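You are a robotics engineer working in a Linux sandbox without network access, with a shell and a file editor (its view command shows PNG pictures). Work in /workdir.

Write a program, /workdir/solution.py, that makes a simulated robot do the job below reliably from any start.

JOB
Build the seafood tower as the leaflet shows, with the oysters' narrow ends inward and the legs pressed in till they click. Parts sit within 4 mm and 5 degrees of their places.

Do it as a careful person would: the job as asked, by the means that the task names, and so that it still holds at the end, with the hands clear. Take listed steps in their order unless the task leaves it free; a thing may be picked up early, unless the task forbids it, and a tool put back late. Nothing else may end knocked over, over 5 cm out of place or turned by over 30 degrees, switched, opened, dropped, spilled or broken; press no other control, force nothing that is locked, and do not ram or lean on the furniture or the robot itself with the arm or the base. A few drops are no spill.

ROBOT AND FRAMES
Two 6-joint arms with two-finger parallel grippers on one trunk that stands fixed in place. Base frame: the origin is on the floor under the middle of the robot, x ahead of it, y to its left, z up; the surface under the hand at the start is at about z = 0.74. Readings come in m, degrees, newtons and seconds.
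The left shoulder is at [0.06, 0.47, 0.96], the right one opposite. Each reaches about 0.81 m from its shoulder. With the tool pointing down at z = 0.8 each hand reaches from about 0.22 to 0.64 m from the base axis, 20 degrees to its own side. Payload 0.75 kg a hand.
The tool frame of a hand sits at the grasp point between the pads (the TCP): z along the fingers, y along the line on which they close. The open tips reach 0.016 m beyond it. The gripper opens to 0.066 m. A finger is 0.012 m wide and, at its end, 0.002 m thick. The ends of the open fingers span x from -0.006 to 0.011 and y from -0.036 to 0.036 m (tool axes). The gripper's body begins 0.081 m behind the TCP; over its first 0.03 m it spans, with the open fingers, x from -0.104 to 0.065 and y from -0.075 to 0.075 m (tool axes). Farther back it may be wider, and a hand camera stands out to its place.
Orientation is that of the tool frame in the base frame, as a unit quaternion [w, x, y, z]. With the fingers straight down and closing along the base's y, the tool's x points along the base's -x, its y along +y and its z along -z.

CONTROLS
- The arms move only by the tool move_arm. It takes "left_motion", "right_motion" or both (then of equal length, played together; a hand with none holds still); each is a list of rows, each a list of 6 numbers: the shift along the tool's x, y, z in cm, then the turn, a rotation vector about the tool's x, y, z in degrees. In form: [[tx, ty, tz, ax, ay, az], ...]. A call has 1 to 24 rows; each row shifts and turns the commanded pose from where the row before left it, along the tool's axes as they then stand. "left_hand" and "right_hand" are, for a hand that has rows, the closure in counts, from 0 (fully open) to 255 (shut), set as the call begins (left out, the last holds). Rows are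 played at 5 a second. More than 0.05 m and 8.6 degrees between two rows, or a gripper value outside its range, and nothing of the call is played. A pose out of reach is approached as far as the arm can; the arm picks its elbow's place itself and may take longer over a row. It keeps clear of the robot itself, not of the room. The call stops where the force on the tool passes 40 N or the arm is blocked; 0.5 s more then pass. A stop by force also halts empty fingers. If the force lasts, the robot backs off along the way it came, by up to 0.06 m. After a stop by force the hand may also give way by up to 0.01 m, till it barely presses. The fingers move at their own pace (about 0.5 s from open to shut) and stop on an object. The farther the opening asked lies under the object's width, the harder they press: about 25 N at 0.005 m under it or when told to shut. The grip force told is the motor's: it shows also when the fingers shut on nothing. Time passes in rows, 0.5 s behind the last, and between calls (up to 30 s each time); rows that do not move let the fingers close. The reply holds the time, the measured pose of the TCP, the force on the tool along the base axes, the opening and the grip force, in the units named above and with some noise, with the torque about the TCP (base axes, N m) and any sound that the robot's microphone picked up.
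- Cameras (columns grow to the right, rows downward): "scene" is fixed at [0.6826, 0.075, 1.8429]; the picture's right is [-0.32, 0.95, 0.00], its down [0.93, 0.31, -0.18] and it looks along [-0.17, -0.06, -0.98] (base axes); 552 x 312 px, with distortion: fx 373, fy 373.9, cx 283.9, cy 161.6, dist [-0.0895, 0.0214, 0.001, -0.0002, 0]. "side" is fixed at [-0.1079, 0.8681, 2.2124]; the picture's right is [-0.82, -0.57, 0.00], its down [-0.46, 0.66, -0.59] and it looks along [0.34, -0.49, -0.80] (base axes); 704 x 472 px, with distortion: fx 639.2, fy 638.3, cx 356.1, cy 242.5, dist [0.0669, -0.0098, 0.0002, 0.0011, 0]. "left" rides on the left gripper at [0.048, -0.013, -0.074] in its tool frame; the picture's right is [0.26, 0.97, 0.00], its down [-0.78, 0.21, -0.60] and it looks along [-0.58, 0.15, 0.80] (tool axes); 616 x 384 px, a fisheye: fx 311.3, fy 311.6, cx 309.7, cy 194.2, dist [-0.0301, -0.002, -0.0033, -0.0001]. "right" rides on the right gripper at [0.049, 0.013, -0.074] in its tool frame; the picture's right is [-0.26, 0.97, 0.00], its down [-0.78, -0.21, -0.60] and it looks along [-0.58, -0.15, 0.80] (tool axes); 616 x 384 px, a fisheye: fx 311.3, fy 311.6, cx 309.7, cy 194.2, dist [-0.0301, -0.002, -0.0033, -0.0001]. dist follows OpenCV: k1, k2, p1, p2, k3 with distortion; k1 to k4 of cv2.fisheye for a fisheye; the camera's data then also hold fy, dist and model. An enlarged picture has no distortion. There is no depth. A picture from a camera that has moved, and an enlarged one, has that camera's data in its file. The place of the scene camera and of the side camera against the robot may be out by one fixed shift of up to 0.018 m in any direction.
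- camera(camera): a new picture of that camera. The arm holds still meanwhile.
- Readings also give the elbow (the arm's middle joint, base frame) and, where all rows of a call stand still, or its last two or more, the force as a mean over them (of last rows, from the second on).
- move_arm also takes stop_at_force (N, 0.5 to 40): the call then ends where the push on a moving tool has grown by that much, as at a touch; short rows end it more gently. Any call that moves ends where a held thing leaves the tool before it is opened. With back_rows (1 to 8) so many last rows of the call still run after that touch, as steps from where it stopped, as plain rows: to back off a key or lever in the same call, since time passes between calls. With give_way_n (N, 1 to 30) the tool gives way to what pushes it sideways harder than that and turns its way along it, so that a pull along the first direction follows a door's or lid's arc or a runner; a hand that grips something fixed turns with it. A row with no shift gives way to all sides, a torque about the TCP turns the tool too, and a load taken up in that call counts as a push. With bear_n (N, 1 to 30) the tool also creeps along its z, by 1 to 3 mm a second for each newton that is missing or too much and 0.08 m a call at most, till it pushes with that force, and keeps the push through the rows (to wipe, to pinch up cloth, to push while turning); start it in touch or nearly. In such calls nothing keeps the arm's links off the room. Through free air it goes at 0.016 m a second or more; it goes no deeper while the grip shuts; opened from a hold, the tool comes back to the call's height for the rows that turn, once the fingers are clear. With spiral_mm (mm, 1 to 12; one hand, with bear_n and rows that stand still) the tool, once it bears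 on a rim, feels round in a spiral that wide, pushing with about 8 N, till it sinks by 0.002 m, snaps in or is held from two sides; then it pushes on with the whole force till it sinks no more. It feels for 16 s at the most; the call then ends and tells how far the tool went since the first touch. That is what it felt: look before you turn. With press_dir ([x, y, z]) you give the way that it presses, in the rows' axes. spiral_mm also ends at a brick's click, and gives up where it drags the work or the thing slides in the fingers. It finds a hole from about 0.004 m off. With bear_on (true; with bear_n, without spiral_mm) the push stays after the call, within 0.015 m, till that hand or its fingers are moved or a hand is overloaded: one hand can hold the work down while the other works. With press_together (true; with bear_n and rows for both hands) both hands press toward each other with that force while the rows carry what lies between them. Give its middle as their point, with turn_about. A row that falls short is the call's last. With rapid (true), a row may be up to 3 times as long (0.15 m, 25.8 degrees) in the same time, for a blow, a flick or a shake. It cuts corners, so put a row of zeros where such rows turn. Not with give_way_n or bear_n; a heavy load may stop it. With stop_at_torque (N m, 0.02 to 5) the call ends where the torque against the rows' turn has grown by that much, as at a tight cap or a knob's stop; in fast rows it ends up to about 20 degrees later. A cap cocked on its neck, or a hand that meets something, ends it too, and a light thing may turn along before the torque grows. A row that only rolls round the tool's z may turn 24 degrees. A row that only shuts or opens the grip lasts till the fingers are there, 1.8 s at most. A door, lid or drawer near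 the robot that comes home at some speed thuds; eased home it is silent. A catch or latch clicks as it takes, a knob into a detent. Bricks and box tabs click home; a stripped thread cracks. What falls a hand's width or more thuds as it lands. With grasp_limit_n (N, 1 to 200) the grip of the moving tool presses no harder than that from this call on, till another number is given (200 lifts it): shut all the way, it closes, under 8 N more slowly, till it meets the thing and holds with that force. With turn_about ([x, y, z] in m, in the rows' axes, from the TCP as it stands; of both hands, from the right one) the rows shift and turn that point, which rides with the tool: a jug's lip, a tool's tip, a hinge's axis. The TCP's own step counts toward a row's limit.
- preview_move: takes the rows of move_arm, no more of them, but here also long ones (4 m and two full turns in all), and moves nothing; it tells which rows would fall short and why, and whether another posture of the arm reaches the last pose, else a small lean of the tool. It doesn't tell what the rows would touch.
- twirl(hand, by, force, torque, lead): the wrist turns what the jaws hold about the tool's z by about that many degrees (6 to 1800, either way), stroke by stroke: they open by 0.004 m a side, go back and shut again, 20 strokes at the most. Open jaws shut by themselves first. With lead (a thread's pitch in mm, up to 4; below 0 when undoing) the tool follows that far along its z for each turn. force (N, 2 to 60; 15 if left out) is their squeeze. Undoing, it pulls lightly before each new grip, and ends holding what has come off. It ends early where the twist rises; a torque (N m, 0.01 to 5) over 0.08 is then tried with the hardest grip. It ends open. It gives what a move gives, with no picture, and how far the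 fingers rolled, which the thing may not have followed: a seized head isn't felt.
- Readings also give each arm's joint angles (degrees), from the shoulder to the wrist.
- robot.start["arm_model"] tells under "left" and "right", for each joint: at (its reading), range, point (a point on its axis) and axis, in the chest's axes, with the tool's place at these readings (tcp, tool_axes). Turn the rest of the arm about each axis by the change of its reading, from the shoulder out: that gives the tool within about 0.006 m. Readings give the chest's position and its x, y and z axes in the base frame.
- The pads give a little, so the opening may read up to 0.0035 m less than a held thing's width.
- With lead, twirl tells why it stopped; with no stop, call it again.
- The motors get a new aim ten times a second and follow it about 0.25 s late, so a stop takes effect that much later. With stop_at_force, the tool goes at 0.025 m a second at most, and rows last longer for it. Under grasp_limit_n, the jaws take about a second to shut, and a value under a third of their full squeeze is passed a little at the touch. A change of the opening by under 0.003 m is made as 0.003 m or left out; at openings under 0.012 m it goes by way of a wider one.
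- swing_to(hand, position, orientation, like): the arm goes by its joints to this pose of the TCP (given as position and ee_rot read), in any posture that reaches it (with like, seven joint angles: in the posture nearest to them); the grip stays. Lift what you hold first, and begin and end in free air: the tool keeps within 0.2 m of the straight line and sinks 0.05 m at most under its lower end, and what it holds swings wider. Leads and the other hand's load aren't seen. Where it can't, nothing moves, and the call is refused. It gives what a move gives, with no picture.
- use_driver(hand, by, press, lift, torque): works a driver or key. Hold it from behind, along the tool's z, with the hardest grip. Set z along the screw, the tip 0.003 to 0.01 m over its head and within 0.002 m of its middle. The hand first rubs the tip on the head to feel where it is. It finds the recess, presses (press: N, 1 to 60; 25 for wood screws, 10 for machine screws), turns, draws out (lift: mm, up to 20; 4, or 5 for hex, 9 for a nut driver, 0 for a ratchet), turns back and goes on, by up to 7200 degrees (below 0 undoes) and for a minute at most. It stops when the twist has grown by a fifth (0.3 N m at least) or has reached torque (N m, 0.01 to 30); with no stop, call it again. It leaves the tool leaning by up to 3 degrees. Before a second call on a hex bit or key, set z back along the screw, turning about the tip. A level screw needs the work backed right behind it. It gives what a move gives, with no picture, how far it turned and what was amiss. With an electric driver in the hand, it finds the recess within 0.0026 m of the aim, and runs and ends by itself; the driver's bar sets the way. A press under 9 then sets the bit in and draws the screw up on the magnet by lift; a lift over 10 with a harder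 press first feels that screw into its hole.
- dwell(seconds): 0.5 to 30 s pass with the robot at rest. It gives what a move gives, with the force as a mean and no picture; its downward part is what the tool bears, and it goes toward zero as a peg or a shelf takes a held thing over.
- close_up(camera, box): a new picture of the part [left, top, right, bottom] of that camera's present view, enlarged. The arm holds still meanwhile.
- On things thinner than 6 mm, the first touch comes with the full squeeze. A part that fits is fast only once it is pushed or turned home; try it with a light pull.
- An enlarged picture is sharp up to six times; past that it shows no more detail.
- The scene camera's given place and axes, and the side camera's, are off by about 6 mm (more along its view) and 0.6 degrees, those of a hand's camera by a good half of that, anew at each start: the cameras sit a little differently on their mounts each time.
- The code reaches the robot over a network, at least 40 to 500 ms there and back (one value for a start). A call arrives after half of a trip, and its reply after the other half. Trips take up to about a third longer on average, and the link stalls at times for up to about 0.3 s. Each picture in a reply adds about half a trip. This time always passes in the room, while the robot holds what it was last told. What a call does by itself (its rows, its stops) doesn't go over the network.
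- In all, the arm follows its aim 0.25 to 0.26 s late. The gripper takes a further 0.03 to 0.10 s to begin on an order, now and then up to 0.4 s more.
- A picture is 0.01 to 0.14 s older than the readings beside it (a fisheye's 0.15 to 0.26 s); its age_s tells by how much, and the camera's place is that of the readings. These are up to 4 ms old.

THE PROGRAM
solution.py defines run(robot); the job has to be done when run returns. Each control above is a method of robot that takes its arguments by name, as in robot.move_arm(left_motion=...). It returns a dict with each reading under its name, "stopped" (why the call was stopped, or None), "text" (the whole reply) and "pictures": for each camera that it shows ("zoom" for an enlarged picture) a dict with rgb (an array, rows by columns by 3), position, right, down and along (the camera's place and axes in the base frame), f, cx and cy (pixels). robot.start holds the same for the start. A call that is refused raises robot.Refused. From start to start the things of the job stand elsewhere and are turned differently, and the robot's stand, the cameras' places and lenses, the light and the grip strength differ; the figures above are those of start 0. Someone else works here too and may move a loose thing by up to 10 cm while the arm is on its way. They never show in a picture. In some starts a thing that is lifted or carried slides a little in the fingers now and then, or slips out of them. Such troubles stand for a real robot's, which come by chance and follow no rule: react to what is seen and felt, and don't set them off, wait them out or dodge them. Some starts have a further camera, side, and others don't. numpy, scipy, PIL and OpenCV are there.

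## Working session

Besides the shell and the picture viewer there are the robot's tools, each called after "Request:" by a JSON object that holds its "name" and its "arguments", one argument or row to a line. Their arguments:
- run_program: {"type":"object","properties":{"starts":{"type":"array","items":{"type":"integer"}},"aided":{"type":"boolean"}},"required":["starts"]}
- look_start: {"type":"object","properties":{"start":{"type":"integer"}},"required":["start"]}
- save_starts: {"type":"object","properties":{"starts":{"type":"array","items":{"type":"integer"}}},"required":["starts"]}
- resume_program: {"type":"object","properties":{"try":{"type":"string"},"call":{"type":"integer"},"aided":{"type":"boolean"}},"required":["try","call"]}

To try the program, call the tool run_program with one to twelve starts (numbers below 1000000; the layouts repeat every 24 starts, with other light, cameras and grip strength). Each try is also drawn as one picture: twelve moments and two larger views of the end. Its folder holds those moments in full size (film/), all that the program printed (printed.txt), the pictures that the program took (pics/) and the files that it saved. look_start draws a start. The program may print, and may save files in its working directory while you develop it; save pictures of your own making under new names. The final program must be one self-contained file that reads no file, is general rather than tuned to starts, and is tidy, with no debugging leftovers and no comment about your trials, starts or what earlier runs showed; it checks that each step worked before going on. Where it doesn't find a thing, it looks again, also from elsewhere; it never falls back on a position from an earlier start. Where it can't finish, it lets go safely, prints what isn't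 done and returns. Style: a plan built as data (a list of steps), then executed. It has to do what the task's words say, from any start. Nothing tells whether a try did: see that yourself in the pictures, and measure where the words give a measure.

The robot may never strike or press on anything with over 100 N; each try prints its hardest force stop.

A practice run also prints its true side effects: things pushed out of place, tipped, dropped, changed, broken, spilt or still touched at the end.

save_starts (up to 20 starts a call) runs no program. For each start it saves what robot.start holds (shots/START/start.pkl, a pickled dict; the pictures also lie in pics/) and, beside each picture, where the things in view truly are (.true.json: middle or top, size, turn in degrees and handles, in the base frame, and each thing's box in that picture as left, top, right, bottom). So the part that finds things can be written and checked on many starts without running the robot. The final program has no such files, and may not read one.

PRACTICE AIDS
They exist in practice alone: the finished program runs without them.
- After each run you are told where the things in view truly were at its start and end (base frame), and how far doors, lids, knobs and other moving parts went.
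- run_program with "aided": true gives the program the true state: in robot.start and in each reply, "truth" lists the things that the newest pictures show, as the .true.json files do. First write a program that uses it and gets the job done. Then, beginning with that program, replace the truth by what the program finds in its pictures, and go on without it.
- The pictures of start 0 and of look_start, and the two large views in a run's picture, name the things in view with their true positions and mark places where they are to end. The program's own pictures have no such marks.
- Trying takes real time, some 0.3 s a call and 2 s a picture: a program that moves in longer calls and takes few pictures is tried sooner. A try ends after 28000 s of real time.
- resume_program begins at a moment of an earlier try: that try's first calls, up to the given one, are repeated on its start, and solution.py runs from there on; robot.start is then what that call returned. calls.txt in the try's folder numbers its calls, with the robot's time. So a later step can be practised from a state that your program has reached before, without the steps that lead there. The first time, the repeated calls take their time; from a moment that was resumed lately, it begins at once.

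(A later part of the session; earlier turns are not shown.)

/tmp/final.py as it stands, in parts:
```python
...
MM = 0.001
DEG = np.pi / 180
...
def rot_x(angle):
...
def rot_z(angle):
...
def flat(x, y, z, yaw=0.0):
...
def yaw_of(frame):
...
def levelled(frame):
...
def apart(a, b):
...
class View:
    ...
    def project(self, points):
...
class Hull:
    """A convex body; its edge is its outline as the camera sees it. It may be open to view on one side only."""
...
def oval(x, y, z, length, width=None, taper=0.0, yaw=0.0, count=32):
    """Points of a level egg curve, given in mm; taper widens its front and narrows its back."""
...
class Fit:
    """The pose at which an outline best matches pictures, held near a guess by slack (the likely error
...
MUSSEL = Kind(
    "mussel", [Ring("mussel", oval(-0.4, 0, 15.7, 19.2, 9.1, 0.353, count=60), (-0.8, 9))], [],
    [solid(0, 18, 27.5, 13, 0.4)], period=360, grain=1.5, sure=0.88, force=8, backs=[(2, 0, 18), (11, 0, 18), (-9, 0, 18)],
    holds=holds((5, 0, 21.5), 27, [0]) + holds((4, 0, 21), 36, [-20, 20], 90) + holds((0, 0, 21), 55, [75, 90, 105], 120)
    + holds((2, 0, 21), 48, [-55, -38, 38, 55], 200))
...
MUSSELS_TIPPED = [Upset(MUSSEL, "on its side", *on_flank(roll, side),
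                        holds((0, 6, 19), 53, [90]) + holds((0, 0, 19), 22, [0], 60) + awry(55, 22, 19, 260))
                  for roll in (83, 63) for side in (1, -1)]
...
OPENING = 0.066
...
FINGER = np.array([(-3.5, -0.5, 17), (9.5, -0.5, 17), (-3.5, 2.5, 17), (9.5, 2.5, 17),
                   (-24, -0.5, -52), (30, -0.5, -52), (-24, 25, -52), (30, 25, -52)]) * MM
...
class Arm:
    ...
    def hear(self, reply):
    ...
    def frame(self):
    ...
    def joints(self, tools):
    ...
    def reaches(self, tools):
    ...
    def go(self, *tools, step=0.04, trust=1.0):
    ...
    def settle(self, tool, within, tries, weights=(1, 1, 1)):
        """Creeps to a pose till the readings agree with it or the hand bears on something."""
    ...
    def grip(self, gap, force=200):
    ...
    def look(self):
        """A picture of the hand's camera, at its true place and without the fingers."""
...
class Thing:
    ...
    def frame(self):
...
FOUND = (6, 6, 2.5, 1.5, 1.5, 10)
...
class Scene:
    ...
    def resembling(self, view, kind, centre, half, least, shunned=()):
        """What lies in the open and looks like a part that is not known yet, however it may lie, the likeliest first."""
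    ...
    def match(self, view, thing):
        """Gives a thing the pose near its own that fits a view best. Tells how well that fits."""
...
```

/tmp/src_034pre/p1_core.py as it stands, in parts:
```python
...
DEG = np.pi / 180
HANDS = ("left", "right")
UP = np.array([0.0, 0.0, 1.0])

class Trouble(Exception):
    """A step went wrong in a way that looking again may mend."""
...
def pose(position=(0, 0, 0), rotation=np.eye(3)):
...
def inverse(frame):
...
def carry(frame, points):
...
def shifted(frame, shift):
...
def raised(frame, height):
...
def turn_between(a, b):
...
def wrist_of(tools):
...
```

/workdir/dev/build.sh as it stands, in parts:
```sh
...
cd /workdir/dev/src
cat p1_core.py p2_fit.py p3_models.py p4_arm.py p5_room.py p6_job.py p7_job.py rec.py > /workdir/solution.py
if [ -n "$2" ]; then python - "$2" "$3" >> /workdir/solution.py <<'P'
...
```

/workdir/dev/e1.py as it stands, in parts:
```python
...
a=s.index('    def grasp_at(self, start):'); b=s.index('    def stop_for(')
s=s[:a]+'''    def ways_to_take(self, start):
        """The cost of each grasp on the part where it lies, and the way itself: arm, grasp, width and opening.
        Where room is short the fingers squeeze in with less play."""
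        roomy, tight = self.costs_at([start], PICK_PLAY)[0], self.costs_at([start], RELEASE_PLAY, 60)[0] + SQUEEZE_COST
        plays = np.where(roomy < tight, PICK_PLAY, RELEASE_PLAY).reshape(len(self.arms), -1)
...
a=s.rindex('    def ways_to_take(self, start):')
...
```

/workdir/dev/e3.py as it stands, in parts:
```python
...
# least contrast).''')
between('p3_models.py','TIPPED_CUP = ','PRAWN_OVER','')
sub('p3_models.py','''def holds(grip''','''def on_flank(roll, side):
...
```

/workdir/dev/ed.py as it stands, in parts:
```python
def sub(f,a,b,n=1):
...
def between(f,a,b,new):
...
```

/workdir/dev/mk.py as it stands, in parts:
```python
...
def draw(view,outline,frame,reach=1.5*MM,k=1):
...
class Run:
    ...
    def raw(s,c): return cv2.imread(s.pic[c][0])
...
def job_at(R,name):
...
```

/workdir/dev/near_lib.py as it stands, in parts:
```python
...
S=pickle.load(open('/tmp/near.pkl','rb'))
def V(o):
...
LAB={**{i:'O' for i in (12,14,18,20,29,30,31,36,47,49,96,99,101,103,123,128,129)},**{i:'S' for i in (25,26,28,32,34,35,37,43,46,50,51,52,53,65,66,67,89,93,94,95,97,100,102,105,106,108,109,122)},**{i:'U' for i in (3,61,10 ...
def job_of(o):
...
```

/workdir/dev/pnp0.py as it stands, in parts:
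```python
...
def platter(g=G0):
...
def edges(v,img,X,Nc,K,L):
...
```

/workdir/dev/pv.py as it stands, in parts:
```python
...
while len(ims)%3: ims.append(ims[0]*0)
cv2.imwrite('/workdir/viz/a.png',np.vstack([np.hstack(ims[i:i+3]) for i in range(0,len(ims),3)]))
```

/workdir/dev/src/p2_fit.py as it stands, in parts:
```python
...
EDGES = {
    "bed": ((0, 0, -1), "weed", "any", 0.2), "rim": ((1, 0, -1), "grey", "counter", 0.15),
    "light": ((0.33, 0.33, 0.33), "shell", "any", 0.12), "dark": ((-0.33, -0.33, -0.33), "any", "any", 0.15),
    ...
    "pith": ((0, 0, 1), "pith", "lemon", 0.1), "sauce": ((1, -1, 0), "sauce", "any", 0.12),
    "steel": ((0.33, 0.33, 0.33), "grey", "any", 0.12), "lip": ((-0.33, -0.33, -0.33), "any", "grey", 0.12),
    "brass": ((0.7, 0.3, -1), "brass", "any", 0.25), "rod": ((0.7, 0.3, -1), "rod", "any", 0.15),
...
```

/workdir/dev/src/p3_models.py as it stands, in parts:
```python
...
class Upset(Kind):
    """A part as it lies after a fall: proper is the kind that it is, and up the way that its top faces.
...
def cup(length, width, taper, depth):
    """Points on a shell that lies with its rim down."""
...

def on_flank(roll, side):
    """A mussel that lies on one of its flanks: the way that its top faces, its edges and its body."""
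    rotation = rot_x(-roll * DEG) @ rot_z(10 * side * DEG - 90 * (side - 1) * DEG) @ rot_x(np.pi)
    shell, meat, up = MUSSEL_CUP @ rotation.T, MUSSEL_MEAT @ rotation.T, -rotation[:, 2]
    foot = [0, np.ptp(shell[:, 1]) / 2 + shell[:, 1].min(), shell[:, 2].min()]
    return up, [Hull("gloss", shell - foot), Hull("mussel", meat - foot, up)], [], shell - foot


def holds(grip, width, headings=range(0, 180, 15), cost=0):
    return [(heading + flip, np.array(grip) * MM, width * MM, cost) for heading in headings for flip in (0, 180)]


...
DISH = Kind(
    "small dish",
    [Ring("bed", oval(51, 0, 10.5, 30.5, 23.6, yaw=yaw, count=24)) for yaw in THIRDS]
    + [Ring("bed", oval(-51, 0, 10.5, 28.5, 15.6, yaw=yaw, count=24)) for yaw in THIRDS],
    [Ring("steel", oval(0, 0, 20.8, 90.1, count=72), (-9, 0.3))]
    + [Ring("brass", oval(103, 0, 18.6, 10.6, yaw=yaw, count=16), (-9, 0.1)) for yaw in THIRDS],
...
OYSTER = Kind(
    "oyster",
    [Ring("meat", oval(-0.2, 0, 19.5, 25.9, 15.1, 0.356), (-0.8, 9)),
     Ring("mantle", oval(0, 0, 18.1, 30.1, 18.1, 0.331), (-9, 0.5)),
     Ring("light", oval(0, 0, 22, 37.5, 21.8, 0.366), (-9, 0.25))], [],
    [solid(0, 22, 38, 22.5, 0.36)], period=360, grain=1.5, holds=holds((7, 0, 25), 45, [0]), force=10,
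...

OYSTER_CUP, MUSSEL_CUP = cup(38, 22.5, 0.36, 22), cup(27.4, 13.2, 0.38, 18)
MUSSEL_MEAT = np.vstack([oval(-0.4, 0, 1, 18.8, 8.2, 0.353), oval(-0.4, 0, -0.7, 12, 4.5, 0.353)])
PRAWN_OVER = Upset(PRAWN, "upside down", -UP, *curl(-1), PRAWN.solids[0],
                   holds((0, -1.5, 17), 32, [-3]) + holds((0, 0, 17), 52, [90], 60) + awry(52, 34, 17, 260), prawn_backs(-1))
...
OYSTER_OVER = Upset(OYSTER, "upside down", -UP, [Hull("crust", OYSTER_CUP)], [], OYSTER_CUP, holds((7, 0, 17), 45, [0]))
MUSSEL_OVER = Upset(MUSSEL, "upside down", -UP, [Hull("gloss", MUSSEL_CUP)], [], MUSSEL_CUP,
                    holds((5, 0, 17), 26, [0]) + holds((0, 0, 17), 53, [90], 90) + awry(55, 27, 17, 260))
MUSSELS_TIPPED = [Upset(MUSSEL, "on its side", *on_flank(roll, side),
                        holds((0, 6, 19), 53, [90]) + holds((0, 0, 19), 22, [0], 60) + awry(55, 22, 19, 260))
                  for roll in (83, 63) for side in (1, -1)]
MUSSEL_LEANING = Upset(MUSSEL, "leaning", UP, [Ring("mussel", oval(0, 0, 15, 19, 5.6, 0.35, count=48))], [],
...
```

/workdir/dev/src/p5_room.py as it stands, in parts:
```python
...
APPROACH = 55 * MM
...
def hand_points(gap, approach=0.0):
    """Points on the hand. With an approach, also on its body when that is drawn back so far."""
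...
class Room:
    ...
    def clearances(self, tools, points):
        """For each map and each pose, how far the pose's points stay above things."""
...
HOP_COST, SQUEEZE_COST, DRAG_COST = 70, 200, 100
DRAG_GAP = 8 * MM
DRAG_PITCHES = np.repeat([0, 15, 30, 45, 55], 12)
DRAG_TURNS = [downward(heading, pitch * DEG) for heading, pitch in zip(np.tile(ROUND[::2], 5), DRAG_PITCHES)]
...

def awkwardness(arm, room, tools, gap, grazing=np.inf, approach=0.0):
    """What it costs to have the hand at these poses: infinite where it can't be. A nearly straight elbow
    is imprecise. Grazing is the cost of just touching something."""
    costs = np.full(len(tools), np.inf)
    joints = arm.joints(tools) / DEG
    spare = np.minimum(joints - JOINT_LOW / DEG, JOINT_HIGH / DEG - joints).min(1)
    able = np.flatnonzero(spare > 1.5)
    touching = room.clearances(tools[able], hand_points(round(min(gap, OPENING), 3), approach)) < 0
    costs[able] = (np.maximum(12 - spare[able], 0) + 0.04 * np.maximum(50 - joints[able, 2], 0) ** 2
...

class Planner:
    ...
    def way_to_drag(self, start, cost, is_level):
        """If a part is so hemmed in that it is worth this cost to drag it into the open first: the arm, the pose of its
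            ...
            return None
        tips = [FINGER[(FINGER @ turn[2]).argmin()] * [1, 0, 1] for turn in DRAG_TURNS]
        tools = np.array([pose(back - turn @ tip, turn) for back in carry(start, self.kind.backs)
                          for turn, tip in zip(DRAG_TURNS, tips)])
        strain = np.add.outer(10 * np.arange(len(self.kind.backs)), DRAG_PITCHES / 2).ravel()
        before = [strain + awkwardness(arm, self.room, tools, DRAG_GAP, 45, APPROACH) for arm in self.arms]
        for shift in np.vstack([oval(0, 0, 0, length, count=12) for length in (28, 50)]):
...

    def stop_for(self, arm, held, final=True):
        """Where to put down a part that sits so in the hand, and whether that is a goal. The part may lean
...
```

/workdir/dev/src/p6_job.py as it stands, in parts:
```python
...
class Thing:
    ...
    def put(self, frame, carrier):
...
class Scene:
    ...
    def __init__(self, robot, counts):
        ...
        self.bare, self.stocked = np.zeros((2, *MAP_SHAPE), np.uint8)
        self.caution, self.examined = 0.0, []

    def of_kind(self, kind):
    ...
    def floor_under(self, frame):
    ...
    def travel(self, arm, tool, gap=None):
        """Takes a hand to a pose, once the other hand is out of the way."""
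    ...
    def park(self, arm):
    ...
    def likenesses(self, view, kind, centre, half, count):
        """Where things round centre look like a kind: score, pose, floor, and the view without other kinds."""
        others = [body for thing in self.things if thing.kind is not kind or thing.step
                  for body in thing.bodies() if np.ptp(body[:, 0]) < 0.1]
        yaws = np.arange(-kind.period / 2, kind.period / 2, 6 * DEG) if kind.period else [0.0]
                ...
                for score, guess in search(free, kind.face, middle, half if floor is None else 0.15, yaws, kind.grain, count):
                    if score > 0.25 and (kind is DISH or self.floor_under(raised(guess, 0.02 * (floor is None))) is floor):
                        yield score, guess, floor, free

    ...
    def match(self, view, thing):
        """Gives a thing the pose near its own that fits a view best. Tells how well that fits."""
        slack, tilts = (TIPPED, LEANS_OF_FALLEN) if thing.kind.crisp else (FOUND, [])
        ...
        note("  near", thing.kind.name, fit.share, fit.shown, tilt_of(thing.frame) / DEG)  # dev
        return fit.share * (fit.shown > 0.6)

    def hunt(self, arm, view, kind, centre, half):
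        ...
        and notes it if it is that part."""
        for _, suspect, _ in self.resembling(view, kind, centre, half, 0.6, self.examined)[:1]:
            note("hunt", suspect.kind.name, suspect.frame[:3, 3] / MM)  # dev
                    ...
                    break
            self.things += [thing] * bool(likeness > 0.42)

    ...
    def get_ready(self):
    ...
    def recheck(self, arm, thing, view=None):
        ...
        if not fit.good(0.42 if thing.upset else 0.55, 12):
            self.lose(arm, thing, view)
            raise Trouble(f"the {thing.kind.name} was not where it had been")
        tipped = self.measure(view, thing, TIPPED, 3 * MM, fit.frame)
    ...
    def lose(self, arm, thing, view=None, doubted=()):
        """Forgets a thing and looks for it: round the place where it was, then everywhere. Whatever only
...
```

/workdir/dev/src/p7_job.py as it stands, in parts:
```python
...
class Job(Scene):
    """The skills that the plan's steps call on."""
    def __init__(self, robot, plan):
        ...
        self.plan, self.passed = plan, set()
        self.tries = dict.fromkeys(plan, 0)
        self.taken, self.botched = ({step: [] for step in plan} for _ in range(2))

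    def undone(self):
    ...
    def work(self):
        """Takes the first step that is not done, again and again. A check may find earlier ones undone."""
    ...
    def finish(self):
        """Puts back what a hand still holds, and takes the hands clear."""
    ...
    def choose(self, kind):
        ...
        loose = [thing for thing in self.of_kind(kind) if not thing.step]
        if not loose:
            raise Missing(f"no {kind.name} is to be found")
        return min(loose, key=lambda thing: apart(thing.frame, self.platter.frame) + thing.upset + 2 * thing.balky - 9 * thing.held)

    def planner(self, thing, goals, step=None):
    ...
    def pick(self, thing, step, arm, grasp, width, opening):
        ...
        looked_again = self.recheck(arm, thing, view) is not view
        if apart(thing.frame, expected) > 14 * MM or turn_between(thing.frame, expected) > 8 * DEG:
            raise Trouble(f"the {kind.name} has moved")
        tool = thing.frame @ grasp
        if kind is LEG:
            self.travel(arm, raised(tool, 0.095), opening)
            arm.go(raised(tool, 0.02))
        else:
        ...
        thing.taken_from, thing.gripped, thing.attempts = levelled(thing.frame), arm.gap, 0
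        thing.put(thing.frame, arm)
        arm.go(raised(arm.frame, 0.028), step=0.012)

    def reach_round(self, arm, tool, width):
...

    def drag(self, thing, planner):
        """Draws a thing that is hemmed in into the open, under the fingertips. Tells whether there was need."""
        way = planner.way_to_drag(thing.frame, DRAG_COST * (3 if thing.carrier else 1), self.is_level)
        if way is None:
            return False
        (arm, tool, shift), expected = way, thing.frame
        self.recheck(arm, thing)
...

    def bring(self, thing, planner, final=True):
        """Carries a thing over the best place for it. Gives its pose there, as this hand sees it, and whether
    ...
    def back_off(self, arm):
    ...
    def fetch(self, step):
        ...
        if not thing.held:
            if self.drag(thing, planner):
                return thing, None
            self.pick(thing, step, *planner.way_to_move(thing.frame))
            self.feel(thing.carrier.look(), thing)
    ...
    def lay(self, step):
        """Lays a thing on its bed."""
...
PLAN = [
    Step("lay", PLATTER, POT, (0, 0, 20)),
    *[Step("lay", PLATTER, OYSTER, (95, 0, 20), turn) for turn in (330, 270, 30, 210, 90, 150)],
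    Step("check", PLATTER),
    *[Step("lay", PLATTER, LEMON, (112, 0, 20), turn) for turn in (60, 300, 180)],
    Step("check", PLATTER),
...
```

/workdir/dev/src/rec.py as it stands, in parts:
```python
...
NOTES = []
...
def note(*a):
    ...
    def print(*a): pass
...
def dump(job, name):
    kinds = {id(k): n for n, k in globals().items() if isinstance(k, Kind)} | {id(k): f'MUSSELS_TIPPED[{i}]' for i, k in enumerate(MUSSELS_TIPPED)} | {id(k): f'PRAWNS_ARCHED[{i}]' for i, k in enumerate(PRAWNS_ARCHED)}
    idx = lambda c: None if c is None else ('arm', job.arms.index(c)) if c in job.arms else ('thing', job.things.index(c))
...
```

```bash
cd /workdir/dev; cat > e4.py <<'E'
from ed import *
between('p3_models.py', 'def on_flank(', 'def holds(', '''def on_flank(roll, side, shell, meat, edges):
    """A shell that lies on one of its flanks: the way that its top faces, its edges and its body."""
    rotation = rot_x(-roll * DEG) @ rot_z(10 * side * DEG - 90 * (side - 1) * DEG) @ rot_x(np.pi)
    shell, meat, up = shell @ rotation.T, meat @ rotation.T, -rotation[:, 2]
    foot = [0, np.ptp(shell[:, 1]) / 2 + shell[:, 1].min(), shell[:, 2].min()]
    return up, [Hull(edges[0], shell - foot), Hull(edges[1], meat - foot, up)], [], shell - foot


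''')
sub('p3_models.py', '*on_flank(roll, side),', '*on_flank(roll, side, MUSSEL_CUP, MUSSEL_MEAT, ("gloss", "mussel")),')
sub('p3_models.py', 'MUSSEL_OVER = ', '''OYSTERS_TIPPED = [Upset(OYSTER, "on its side", *on_flank(56, side, OYSTER_CUP, OYSTER_MEAT, ("crust", "meat")),
                        holds((0, 0, 24), 40, [0])) for side in (1, -1)]
MUSSEL_OVER = ''')
sub('p3_models.py', 'PRAWN_OVER = ', '''OYSTER_MEAT = oval(-0.2, 0, 2.5, 25.9, 15.1, 0.356)
PRAWN_OVER = ''')
sub('rec.py', "| {id(k): f'PRAWNS_ARCHED", "| {id(k): f'OYSTERS_TIPPED[{i}]' for i, k in enumerate(OYSTERS_TIPPED)} | {id(k): f'PRAWNS_ARCHED")
E
python e4.py; cat > ep.py <<'E'
from mk import *
def view_at(R,job,pc):
    file,h,pic=R.pic[pc]; arm=[a for a in job.arms if a.hand==h][0]
    class Rb:
        pictures=0
        def camera(s,camera): return dict(pictures={h:dict(pic,rgb=R.raw(pc)[:,:,::-1])})
    arm.robot=Rb(); arm.hear(R.calls[max(i for i in R.calls if i<pc and R.calls[i][0]!='camera')][2]); return arm.look()
def state_before(R,c):
    return job_at(R,[k for n,k,o in R.log if n=='state' and 'arms' in o and (k=='ready' or int(k)<=c)][-1])
E
cat > t_f1.py <<'E'
from ep import *
R=Run('038_start129'); job=state_before(R,250); job.things=[t for t in job.things if not t.held]; ims=[]
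for pc in (253,255,258,423,425,428):
    v=view_at(R,job,pc); p=np.array([.345,.209,.743])
    res=[(score*job.match(free,t),score,t) for score,t,free in job.resembling(v,OYSTER,p,.05,.4)[:10]]
    res.sort(key=lambda r:-r[0]); print(pc,[(t.kind.name[7:],OYSTER.forms.index(t.kind),round(float(s),2),round(float(l),2),(t.frame[:3,3]/MM).round(),round(yaw_of(t.frame)/DEG)) for l,s,t in res[:3]])
    t=res[0][2]; im=draw(v,t.kind.outline,t.frame,k=2); u=(v.project(p+[0,0,.02])*2).astype(int); im=np.pad(im,((200,200),(200,200),(0,0))); ims.append(im[u[1]:u[1]+400,u[0]:u[0]+400])
cv2.imwrite('/workdir/viz/a.png',np.vstack([np.hstack(ims[:3]),np.hstack(ims[3:])]))
for pc in [c for c in R.pic if 219<c<252]:
    v=view_at(R,job,pc); print(pc,[(t.kind.name[7:],round(float(s),2),(t.frame[:2,3]/MM).round()) for s,t,_ in job.resembling(v,OYSTER,p,.15,.5)[:3]])
E
OMP_NUM_THREADS=1 python t_f1.py
```

```text
253 [('on its side', 3, 0.52, 0.34, array([357., 190., 744.]), -128), ('on its side', 2, 0.51, 0.24, array([362., 195., 743.]), -134), ('upside down', 1, 0.52, 0.22, array([360., 190., 743.]), 47)]
255 [('on its side', 3, 0.67, 0.31, array([357., 190., 744.]), -127), ('on its side', 2, 0.61, 0.27, array([363., 198., 744.]), -134), ('upside down', 1, 0.62, 0.26, array([359., 188., 743.]), 43)]
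258 [('upside down', 1, 0.68, 0.33, array([358., 191., 744.]), 54), ('on its side', 3, 0.65, 0.29, array([358., 189., 744.]), -123), ('', 0, 0.61, 0.26, array([364., 186., 742.]), 45)]
423 [('on its side', 3, 0.62, 0.4, array([357., 189., 744.]), -126), ('upside down', 1, 0.57, 0.26, array([360., 197., 743.]), -147), ('on its side', 2, 0.57, 0.24, array([362., 194., 742.]), -136)]
425 [('on its side', 3, 0.65, 0.25, array([357., 190., 743.]), -127), ('on its side', 2, 0.61, 0.25, array([363., 198., 744.]), -134), ('upside down', 1, 0.6, 0.24, array([359., 189., 743.]), 43)]
428 [('upside down', 1, 0.73, 0.29, array([355., 192., 743.]), 63), ('on its side', 3, 0.64, 0.29, array([358., 189., 743.]), -123), ('', 0, 0.67, 0.24, array([359., 188., 749.]), 41)]
223 [('on its side', 0.65, array([358., 192.])), ('on its side', 0.59, array([356., 189.])), ('upside down', 0.58, array([363., 197.]))]
225 [('on its side', 0.69, array([358., 191.])), ('on its side', 0.6, array([358., 191.])), ('upside down', 0.55, array([361., 192.]))]
228 [('', 0.54, array([362., 188.])), ('on its side', 0.54, array([358., 191.])), ('upside down', 0.51, array([357., 196.]))]
230 []
232 [('on its side', 0.59, array([360., 183.])), ('', 0.55, array([363., 185.])), ('on its side', 0.52, array([364., 192.]))]
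235 []
237 []
240 [('on its side', 0.6, array([363., 193.])), ('on its side', 0.57, array([367., 196.]))]
243 []
246 []
248 []
251 [('on its side', 0.7, array([358., 193.])), ('upside down', 0.61, array([364., 204.])), ('on its side', 0.58, array([356., 191.]))]
```

View /workdir/viz/a.png

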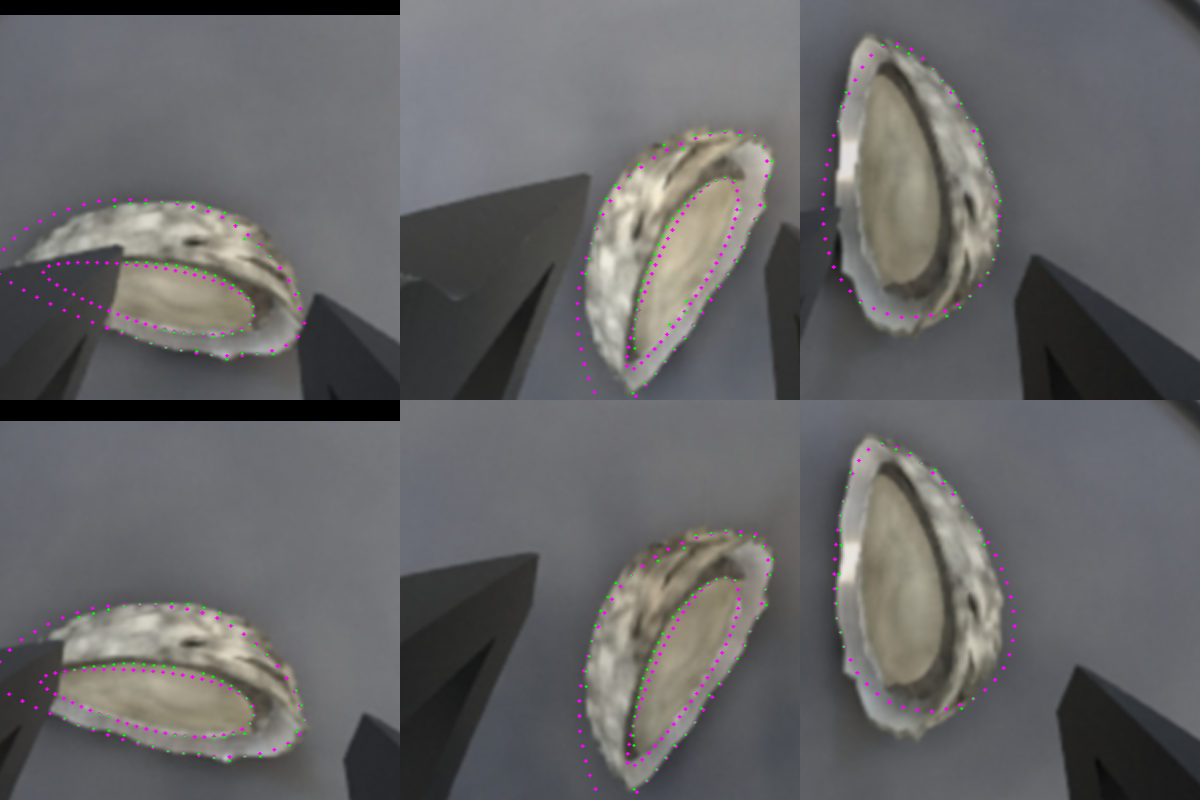

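```bash
cd /workdir/dev; cat > t_f2.py <<'E'
from ep import *
from scipy.optimize import minimize
R=Run('038_start129'); job=state_before(R,250); job.things=[t for t in job.things if not t.held]
pcs=[c for c in R.pic if c in (253,255,258,423,425,428) or 262<c<272]; V=[view_at(R,job,pc) for pc in pcs]; print(pcs)
def make(p):
    roll,fl,L,W,T,zm,ds,dz,ms,s1,s2,s3=p
    shell=np.vstack([oval(0,0,22*part,L*size,W*size,T) for part,size in ((0.05,1),(0.28,s1),(0.5,s2),(0.78,(s2+s3)/2),(1,s3))])
    meat=np.vstack([oval(-.2,0,zm,25.9*ms,15.1*ms,.356),oval(-.2,0,zm-dz,25.9*ds,15.1*ds,.356)]); side=-1
    rotation = rot_x(-roll * DEG) @ rot_z(fl * side * DEG - 90 * (side - 1) * DEG) @ rot_x(np.pi)
    shell, meat, up = shell @ rotation.T, meat @ rotation.T, -rotation[:, 2]
    foot = [0, np.ptp(shell[:, 1]) / 2 + shell[:, 1].min(), shell[:, 2].min()]
    return [Hull('crust', shell - foot), Hull('meat', meat - foot, up)]
G=flat(.357,.190,.743,-126*DEG)
def sc(p,show=False):
    o=make(p); f=[Fit([v],o,G,FOUND,3*MM) for v in V]
    if show: print([round(x.share,2) for x in f], [[round(Fit([v],[q],x.frame,(.1,)*6,1.3*MM).share,2) for v,x in zip(V,f)] for q in o])
    return np.mean([x.share for x in f])
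p=np.array([56,10,38,22.5,.36,2.5,.7,3,1,.95,.87,.55]); st=np.array([3,3,1,1,.06,1,.1,1,.03,.04,.05,.06]); best=sc(p,True)
for it in range(4):
    for i in range(len(p)):
        for s in (1,-1):
            while True:
                q=p.copy(); q[i]+=s*st[i]*(1 if it<2 else .5); b=sc(q)
                if b>best+.002: p,best=q,b
                else: break
    print(p,best)
sc(p,True)
E
OMP_NUM_THREADS=1 python t_f2.py
```

```text
[253, 255, 258, 264, 267, 270, 423, 425, 428]
[0.62, 0.45, 0.48, 0.2, 0.54, 0.0, 0.6, 0.45, 0.41] [[0.48, 0.5, 0.58, 0.2, 0.47, 0.0, 0.59, 0.52, 0.52], [0.77, 0.4, 0.4, 0.21, 0.67, 0.0, 0.61, 0.38, 0.29]]
[53.   -5.   37.   23.5   0.36  2.5   0.7   3.    1.    0.99  0.87  0.55] 0.5382090385069294
[53.   -5.   37.   23.5   0.36  2.5   0.7   3.    1.    0.99  0.87  0.55] 0.5382090385069294
[53.   -5.   37.   23.5   0.36  2.5   0.7   3.    1.    0.99  0.87  0.55] 0.5382090385069294
[53.   -5.   37.   23.5   0.36  2.5   0.7   3.    1.    0.99  0.87  0.55] 0.5382090385069294
[0.81, 0.58, 0.57, 0.32, 0.69, 0.0, 0.72, 0.57, 0.58] [[0.78, 0.65, 0.61, 0.3, 0.62, 0.0, 0.73, 0.65, 0.67], [0.81, 0.5, 0.52, 0.35, 0.75, 0.0, 0.71, 0.46, 0.5]]
```

```bash
cd /workdir/dev; cat > t_f3.py <<'E'
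from ep import *
R=Run('038_start133'); job=state_before(R,740); job.things=[t for t in job.things if not t.held]
pcs=[c for c in R.pic if 741<=c<=812]; V=[view_at(R,job,pc) for pc in pcs]; P=np.array([.732,.250,.741])
keep=[i for i,v in enumerate(V) if np.linalg.norm(v.frame[:3,3]-P)<.2]; V=[V[i] for i in keep]; print([pcs[i] for i in keep])
def make(p,side):
    roll,fl,L,W,T,zm,ds,dz,ms,s1,s2,s3=p
    shell=np.vstack([oval(0,0,18*part,L*size,W*size,T) for part,size in ((0.05,1),(0.28,s1),(0.5,s2),(0.78,.72),(1,s3))])
    meat=np.vstack([oval(-.4,0,zm,18.8*ms,8.2*ms,.353),oval(-.4,0,zm-dz,18.8*ds,7.1*ds,.353)])
    rotation = rot_x(-roll * DEG) @ rot_z(fl * side * DEG - 90 * (side - 1) * DEG) @ rot_x(np.pi)
    shell, meat, up = shell @ rotation.T, meat @ rotation.T, -rotation[:, 2]
    foot = [0, np.ptp(shell[:, 1]) / 2 + shell[:, 1].min(), shell[:, 2].min()]
    return [Hull('gloss', shell - foot), Hull('mussel', meat - foot, up)]
p=np.array([63,10,27.4,13.2,.38,1,.64,1.7,1,.95,.87,.55]); st=np.array([3,3,1,.7,.06,1,.1,1,.04,.04,.05,.06])
c=max([(Fit(V,make(p,s),flat(P[0]+dx,P[1]+dy,P[2],y*DEG),FOUND,5*MM),s) for s in (1,-1) for y in (-141,39) for dx,dy in((0,0),(-.005,0),(.005,0),(0,.005),(0,-.005))],key=lambda c:c[0].matched); G,side=levelled(c[0].frame),c[1]; print(G[:3,3],yaw_of(G)/DEG,side,c[0].share)
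def sc(p,show=False):
    o=make(p,side); f=[Fit([v],o,G,FOUND,3*MM) for v in V]
    if show: print([round(x.share,2) for x in f], [[round(Fit([v],[q],x.frame,(.1,)*6,1.3*MM).share,2) for v,x in zip(V,f)] for q in o])
    return np.mean([x.share for x in f])
best=sc(p,True)
for it in range(3):
    for i in range(len(p)):
        for s in (1,-1):
            while True:
                q=p.copy(); q[i]+=s*st[i]*(1 if it<2 else .5); b=sc(q)
                if b>best+.002: p,best=q,b
                else: break
    print(p,best)
sc(p,True)
E
OMP_NUM_THREADS=1 python t_f3.py; cat t_u9.py | cut -c1-300
```

```text
[741, 750, 754, 764, 773, 777, 784, 790, 797, 812]
[0.73 0.25 0.74] 41.656258810859256 -1 0.33958333333333335
[0.1, 0.12, 0.14, 0.45, 0.38, 0.55, 0.51, 0.58, 0.51, 0.53] [[0.17, 0.27, 0.29, 0.35, 0.42, 0.48, 0.29, 0.5, 0.48, 0.48], [0.0, 0.0, 0.0, 0.54, 0.31, 0.65, 0.67, 0.69, 0.54, 0.56]]
[57.    1.   26.4  13.2   0.5   1.    0.74  2.7   1.    0.95  0.87  0.37] 0.56875
[57.    1.   26.4  13.2   0.5   1.    0.74  2.7   1.    0.95  0.87  0.37] 0.56875
[57.    2.5  26.4  13.2   0.5   1.    0.74  2.7   1.    0.95  0.87  0.37] 0.5739583333333333
[0.1, 0.16, 0.14, 0.79, 0.77, 0.75, 0.73, 0.73, 0.76, 0.81] [[0.23, 0.31, 0.25, 0.56, 0.56, 0.5, 0.46, 0.46, 0.54, 0.62], [0.0, 0.0, 0.0, 1.0, 0.98, 1.0, 0.98, 0.98, 0.98, 1.0]]
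from upset import *
import time
for r in sorted(glob.glob('/workdir/runs/02[89]_*')):
    R=Run(r.split('/')[-1]); S=[o for n,k,o in R.log if n=='state' and 'arms' in o]
    for f in R.fits:
        if f['reach']==0 and 'truth' in f:
            st=min((s for s in S if s['call']>=f['pic']),key=lambda s:s['call']); job=restore(Fake(),copy.deepcopy(st)); t=f['truth']; p=np.array(t['centre'])
            job.things.remove(min(job.of_kind(MUSSEL),key=lambda m:np.linalg.norm(m.frame[:2,3]-p[:2])))
            v=R.view(f); d=np.linalg.norm(v.frame[:3,3]-p)
            if d>.2: continue
            job.look_at=lambda *a,**k:v; NOTES.clear(); n=len(job.things)
            job.hunt(job.arms[0],v,MUSSEL,p,.06); b=job.things[-1]
            print(r[-11:],f['pic'],t['tilt'],t['yaw'],'->',(b.kind.name[7:],round(yaw_of(b.frame)/DEG),((b.frame[:3,3]-p)[:2]*1000).round()) if len(job.things)>n else None,[' '.join(x.split()[-4:-1]) for x in NOTES if 'near' in x][:4])
```

```bash
cd /workdir/dev; cat > t_f4.py <<'E'
from near_lib import *
from ep import view_at,state_before
def form(roll,fl,side,L,W,T,zm,ds,dz,ms,s1,s2,s3):
    shell=np.vstack([oval(0,0,18*part,L*size,W*size,T) for part,size in ((0.05,1),(0.28,s1),(0.5,s2),(0.78,.72),(1,s3))])
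    meat=np.vstack([oval(-.4,0,zm,18.8*ms,8.2*ms,.353),oval(-.4,0,zm-dz,18.8*ds,7.1*ds,.353)])
    rotation = rot_x(-roll * DEG) @ rot_z(fl * side * DEG - 90 * (side - 1) * DEG) @ rot_x(np.pi)
    shell, meat, up = shell @ rotation.T, meat @ rotation.T, -rotation[:, 2]
    foot = [0, np.ptp(shell[:, 1]) / 2 + shell[:, 1].min(), shell[:, 2].min()]
    return [Hull('gloss', shell - foot), Hull('mussel', meat - foot, up)]
p=np.array([83,10,60,2,27.4,13.2,.38,1,.74,2.7,1,.95,.87,.55]); st=np.array([3,3,3,3,1,.7,.06,1,.1,1,.04,.04,.05,.06])
mk_=lambda p,k,s:form(*p[2*k:2*k+2],s,*p[4:])
E=[]
ex=[(V(S[i]),job_of(S[i]),S[i]['p']) for i in LAB if LAB[i]=='S']
R=Run('038_start133'); job=state_before(R,740); job.things=[t for t in job.things if not t.held and apart(t.frame,flat(.74,.24,0))>.04]
ex+=[(view_at(R,job,pc),job,np.array([.732,.25,.743])) for pc in (764,773,777,784)]
for v,job,P in ex:
    c=[t for s,t,f in job.resembling(v,MUSSEL,P,.05,.4) if t.kind in MUSSELS_TIPPED][:4]
    if not c: continue
    b=max([(Fit([v],mk_(p,k,s),t.frame@flat(0,0,0,dy*DEG),FOUND,4*MM),k,s) for t in c for k in(0,1) for s in(1,-1) for dy in(0,180)],key=lambda x:x[0].matched)
    E.append((v,levelled(b[0].frame),b[1],b[2]))
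print([e[2] for e in E])
def sc(p,show=False):
    O={(k,s):mk_(p,k,s) for k in(0,1) for s in(1,-1)}; f=[Fit([v],O[k,s],G,FOUND,2.5*MM).share for v,G,k,s in E]
    if show: print((np.array(f)*100).astype(int))
    return np.mean(f)
print('old',sc(np.array([83,10,63,10,27.4,13.2,.38,1,.64,1.7,1,.95,.87,.55]),True)); best=sc(p,True)
for it in range(3):
    for i in range(len(p)):
        for s in (1,-1):
            while True:
                q=p.copy(); q[i]+=s*st[i]*(1 if it<2 else .5); b=sc(q)
                if b>best+.002: p,best=q,b
                else: break
    print(p,best)
sc(p,True)
E
time OMP_NUM_THREADS=1 python t_f4.py
```

```text
[1, 1, 0, 0, 0, 0, 1, 1, 0, 1, 1, 1, 0, 1, 1, 1, 0, 1, 0, 0, 0, 1, 1, 1, 1, 0, 1, 0, 1, 1, 1, 1]
[59 62 68 58 43 45 67 53 72 50 54 77 69 63 74 66 64 23 77 56 31 68 41 28 32 60 34 70 53 47 53 41]
old 0.553921432476667
[54 41 68 58 42 40 51 36 72 54 54 68 62 75 85 74 64 26 77 56 31 60 37 35 34 40 46 70 70 68 71 50]
[83.   10.   63.   -1.   27.4  11.8   0.38  1.    0.74  2.7   1.    0.95  0.87  0.55] 0.5783434902988168
[83.   10.   63.    2.   27.4  11.8   0.38  1.    0.74  2.7   1.    0.95  0.87  0.55] 0.5838127691817807
[83.   10.   63.    2.   27.4  11.8   0.38  1.    0.74  2.7   1.02  0.95  0.87  0.55] 0.5860325700338793
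[56 59 68 60 47 42 70 55 66 47 54 79 63 80 87 73 71 18 67 58 27 67 52 33 40 41 45 72 72 70 66 53]
real	1m36.647s
user	1m34.076s
sys	0m0.834s
```

```bash
cd /workdir/dev; cat > e4.py <<'E'
from ed import *
between('p3_models.py', 'def on_flank(', '    shell, meat, up = shell', '''def on_flank(roll, pitch, side, shell, meat, edges):
    """A shell that lies on one of its flanks and faces along y: the way that its top faces, its edges and its body."""
    rotation = rot_x(-roll * DEG) @ rot_z(pitch * side * DEG - 90 * (side - 1) * DEG) @ rot_x(np.pi)
''')
sub('p3_models.py', '*on_flank(roll, side, MUSSEL_CUP', '*on_flank(roll, pitch, side, MUSSEL_CUP')
sub('p3_models.py', 'for roll in (83, 63) for side', 'for roll, pitch in ((83, 10), (62, 2)) for side')
sub('p3_models.py', '*on_flank(56, side,', '*on_flank(54, -4, side,')
sub('p3_models.py', 'cup(38, 22.5, 0.36, 22), cup', 'cup(37.5, 23.2, 0.36, 22), cup')
sub('p3_models.py', 'oval(-0.4, 0, -0.7, 12, 4.5, 0.353)', 'oval(-0.4, 0, -1.7, 13.9, 5.2, 0.353)')
sub('p3_models.py', 'OYSTER_MEAT = oval(-0.2, 0, 2.5, 25.9, 15.1, 0.356)', 'OYSTER_MEAT = np.vstack([oval(-0.2, 0, 2.5, 25.9, 15.1, 0.356), oval(-0.2, 0, -0.5, 18.1, 10.6, 0.356)])')
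# planner
sub('p5_room.py', '''        tips = [FINGER[(FINGER @ turn[2]).argmin()] * [1, 0, 1] for turn in DRAG_TURNS]
        tools = np.array([pose(back - turn @ tip, turn) for back in carry(start, self.kind.backs)
                          for turn, tip in zip(DRAG_TURNS, tips)])
        strain = np.add.outer(10 * np.arange(len(self.kind.backs)), DRAG_PITCHES / 2).ravel()
''', '''        tools, strain = fingertips_at(carry(start, self.kind.backs))
''')
sub('p5_room.py', 'def awkwardness(', '''def fingertips_at(points):
    """Tool poses that have the fingertips at one of these points, best at the first, and how awkward each is."""
    tips = [FINGER[(FINGER @ turn[2]).argmin()] * [1, 0, 1] for turn in DRAG_TURNS]
    tools = np.array([pose(point - turn @ tip, turn) for point in points for turn, tip in zip(DRAG_TURNS, tips)])
    return tools, np.add.outer(10 * np.arange(len(points)), DRAG_PITCHES / 2).ravel()


def awkwardness(''')
sub('p5_room.py', '    def stop_for(', '''    def way_to_topple(self, start):
        """The arm, the pose of its fingertips and the shift that push an oyster off its flank, or None."""
        (tools, strain), facing = fingertips_at(carry(start, [(0, 0.025, 0.028)])), start[:3, 1]
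        strain, shift = strain + 40 * np.maximum(tools[:, :3, 2] @ facing, 0), -0.042 * facing
        costs = np.array([strain + awkwardness(arm, self.room, tools, DRAG_GAP, 45, APPROACH)
                          + awkwardness(arm, self.room, pose(shift) @ tools, DRAG_GAP, 45) for arm in self.arms])
        hand, choice = divmod(costs.argmin(), len(tools))
        note("plan topple", hand, DRAG_PITCHES[choice], costs.min())  # dev
        return (self.arms[hand], tools[choice], shift) if np.isfinite(costs.min()) else None

    def stop_for(''')
# job
sub('p7_job.py', '''        self.tries = dict.fromkeys(plan, 0)
''', '''        self.tries, self.drags = dict.fromkeys(plan, 0), dict.fromkeys(plan, 0)
''')
sub('p7_job.py', '''    def drag(self, thing, planner):
        """Draws a thing that is hemmed in into the open, under the fingertips. Tells whether there was need."""
        way = planner.way_to_drag(thing.frame, DRAG_COST * (3 if thing.carrier else 1), self.is_level)
        if way is None:
            return False
''', '''    def drag(self, thing, step, planner):
        """Draws a thing that is hemmed in into the open, under the fingertips. Tells whether there was need.
        It is a last resort on ice, for a mussel, which may roll over, and once it has not helped."""
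        reluctance = 1 + self.drags[step] + 2 * bool(thing.carrier or thing.kind.proper is MUSSEL)
        way = planner.way_to_drag(thing.frame, DRAG_COST * reluctance, self.is_level)
        if way is None:
            return False
        self.drags[step] += 1
''')
sub('p7_job.py', '''            if self.drag(thing, planner):
                return thing, None''', '''            if self.drag(thing, step, planner):
                return thing, None''')
sub('p7_job.py', '''            if self.drag(thing, planner):
                return
''', '''            if self.topple(thing, step, planner) or self.drag(thing, step, planner):
                return
''')
sub('p7_job.py', '    def bring(', '''    def topple(self, thing, step, planner):
        """Pushes an oyster off its flank, in two tries out of three. Tells whether it did."""
        way = planner.way_to_topple(thing.frame) if thing.kind in OYSTERS_TIPPED and self.tries[step] % 3 else None
        if way is None:
            return False
        arm, tool, shift = way
        self.travel(arm, tool @ flat(0, 0, -APPROACH), DRAG_GAP)
        arm.settle(tool, 2 * MM, 3)
        arm.go(shifted(tool, shift), step=6 * MM)
        note("toppled", (arm.frame - shifted(tool, shift))[:3, 3] / MM, arm.force)  # dev
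        self.back_off(arm)
        arm.grip(OPENING)
        self.lose(arm, thing)
        return True

    def bring(''')
sub('p7_job.py', '''        if apart(thing.frame, expected) > 14 * MM or turn_between(thing.frame, expected) > 8 * DEG:
            raise Trouble(f"the {kind.name} has moved")
        tool = thing.frame @ grasp
''', '''        tool = thing.frame @ grasp
        if apart(thing.frame, expected) > 14 * MM or turn_between(thing.frame, expected) > 8 * DEG or not arm.reaches(tool):
            raise Trouble(f"the {kind.name} has moved")
''')
sub('p7_job.py', '''        thing.put(thing.frame, arm)
        arm.go(raised(arm.frame, 0.028)''', '''        thing.put(thing.frame, arm)
        self.refuted, self.lenience = [], 0.0
        arm.go(raised(arm.frame, 0.028)''')
sub('p7_job.py', '''        if not loose:
''', '''        if not loose:
            self.refuted, self.lenience = [], self.lenience + 0.07
''')
# scene
sub('p6_job.py', '''        self.caution, self.examined = 0.0, []
''', '''        self.caution, self.lenience = 0.0, 0.0
        self.examined, self.refuted = [], []
''')
sub('p6_job.py', '''        """Where things round centre look like a kind: score, pose, floor, and the view without other kinds."""
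''', '''        """Where things round centre look like a kind: score, pose, floor, and the view without other kinds.
        What near looks have refuted twice is left out."""
''')
sub('p6_job.py', '''                    if score > 0.25 and (kind is DISH or self.floor_under(raised(guess, 0.02 * (floor is None))) is floor):
''', '''                    on_floor = kind is DISH or self.floor_under(raised(guess, 0.02 * (floor is None))) is floor
                    refutals = sum(form is kind and apart(frame, guess) < 15 * MM for form, frame in self.refuted)
                    if score > 0.25 and on_floor and refutals < 2:
''')
sub('p6_job.py', 'self.resembling(view, kind, centre, half, 0.6, self.examined)', 'self.resembling(view, kind, centre, half, 0.6 - self.lenience, self.examined)')
sub('p6_job.py', 'bool(likeness > 0.42)', 'bool(likeness > 0.42 - self.lenience)')
sub('p6_job.py', '''            self.lose(arm, thing, view)
            raise Trouble(f"the {thing.kind.name} was not where''', '''            self.refuted.append((thing.kind, thing.frame))
            self.lose(arm, thing, view)
            raise Trouble(f"the {thing.kind.name} was not where''')
sub('p1_core.py', 'HANDS = ("left", "right")\n', 'HANDS = ("left", "right")  # dev\n')
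sub('p2_fit.py', ''' "rim": ((1, 0, -1), "grey", "counter", 0.15),''', '')
sub('p2_fit.py', ''' "lip": ((-0.33, -0.33, -0.33), "any", "grey", 0.12),''', '')
E
python e4.py; grep -n '"rim"\|"lip"' src/p*.py; cat > src/x_flank.py <<'E'
def main(robot):
    job = Job(robot, PLAN); job.get_ready(); dump(job, 'ready')
    truth = lambda: (lambda T: T['things'] if isinstance(T, dict) else T)(robot.r.camera(camera='scene')['truth'])
    rng = np.random.default_rng(int(job.platter.frame[0, 3] * 1e6)); left = {OYSTER: 3}; bring = job.bring; seen = set()
    def tipping(thing, planner, final=True):
        arm = thing.carrier
        if left.get(thing.kind) and job.now not in seen:
            seen.add(job.now); left[thing.kind] -= 1
            room = job.room(); on_platter = left[thing.kind] == 0
            for _ in range(900):
                p = (job.platter.frame @ job.now.place)[:3, 3] if on_platter else thing.taken_from[:3, 3]
                F = flat(*(p[:2] + rng.normal(size=2) * .00005 * _), p[2], rng.uniform(0, 7)) @ pose(rotation=rot_x(rng.choice([-58, 58]) * DEG))
                F = raised(F, p[2] + .002 - carry(F, OYSTER_CUP * [1, 1, -1] + .022 * UP)[:, 2].min()); tool = F @ inverse(thing.local)
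                tool = raised(tool, max(0, .002 - room.clearances(tool, hand_points(.052))[1]))
                if arm.reaches(tool) and arm.reaches(raised(tool, .04)) and arm.joints(tool)[2] > 40 * DEG and (tool @ thing.local)[2, 3] < F[2, 3] + (.02 if on_platter else .008) and wrist_of(tool)[0] > .25 \
                        and room.clearances(raised(F, .012), OYSTER.solids[0])[1] > -.01 and room.clearances(tool @ flat(0, 0, -.055), hand_points(.052))[1] > 0:
                    job.travel(arm, raised(tool, .03)); arm.settle(tool, .003, 2); arm.grip(.052); job.back_off(arm); arm.go(raised(arm.frame, .05)); arm.grip(0)
                    job.park(arm); t = min((x for x in truth() if x['name'] == 'oyster'), key=lambda x: np.hypot(*(F[:2, 3] - x['centre'][:2])))
                    note('DROP', on_platter, t['tilt'], t['centre']); builtins.print('drop', on_platter, t['tilt'], robot.calls)
                    thing.carrier = None; thing.local = levelled(F); thing.local[2, 3] = p[2]; arm.grip(OPENING); job.lose(arm, thing)
                    raise Trouble('injected drop')
        return bring(thing, planner, final)
    job.bring = tipping; lay = job.lay
    def laying(step): job.now = step; lay(step)
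    job.lay = laying
    job.plan = [PLAN[1], PLAN[3], PLAN[5], PLAN[7]]; job.get_ready = lambda: None
    try: job.work()
    except Trouble as e: builtins.print('stop', e)
    job.finish(); builtins.print(len(job.undone()), robot.calls, [n.split(' ', 1)[1][:60] for n in NOTES if 'topple' in n or 'verdict' in n])
E
./build.sh x_flank; OMP_NUM_THREADS=1 python t_f1.py | head -6 | cut -c1-200
```

```text
253 [('on its side', 3, 0.5, 0.36, array([356., 191., 742.]), -131), ('on its side', 2, 0.49, 0.24, array([362., 197., 743.]), -131), ('upside down', 1, 0.5, 0.22, array([360., 191., 743.]), 45)]
255 [('on its side', 3, 0.68, 0.42, array([357., 191., 742.]), -131), ('upside down', 1, 0.61, 0.26, array([359., 187., 744.]), 46), ('on its side', 2, 0.6, 0.16, array([364., 198., 744.]), -138)]
258 [('on its side', 3, 0.69, 0.39, array([357., 190., 743.]), -129), ('upside down', 1, 0.63, 0.33, array([358., 190., 743.]), 54), ('', 0, 0.61, 0.26, array([364., 186., 742.]), 45)]
423 [('on its side', 3, 0.62, 0.44, array([356., 190., 743.]), -130), ('upside down', 1, 0.57, 0.25, array([360., 198., 743.]), -148), ('on its side', 2, 0.59, 0.23, array([361., 194., 743.]), -126)]
425 [('on its side', 3, 0.71, 0.42, array([357., 191., 742.]), -130), ('on its side', 2, 0.63, 0.23, array([362., 196., 742.]), -128), ('upside down', 1, 0.6, 0.2, array([359., 188., 743.]), 43)]
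428 [('on its side', 3, 0.67, 0.37, array([357., 190., 743.]), -129), ('upside down', 1, 0.64, 0.27, array([360., 199., 743.]), -145), ('', 0, 0.67, 0.24, array([359., 188., 749.]), 41)]
```

```bash
cd /workdir/dev; cat > e4.py <<'E'
from ed import *
sub('p6_job.py', '''        """Gives a thing the pose near its own that fits a view best. Tells how well that fits."""''', '''        """Gives a thing the pose near its own that fits a view best. Tells how well that fits, with an allowance
        for an oyster's ragged crust."""''')
sub('p6_job.py', '''        return fit.share * (fit.shown > 0.6)
''', '''        return fit.share * (fit.shown > 0.6) * (1.25 if thing.kind.face[0].edge == "crust" else 1)
''')
E
python e4.py; ./build.sh x_flank
```

```text
(no output)
```

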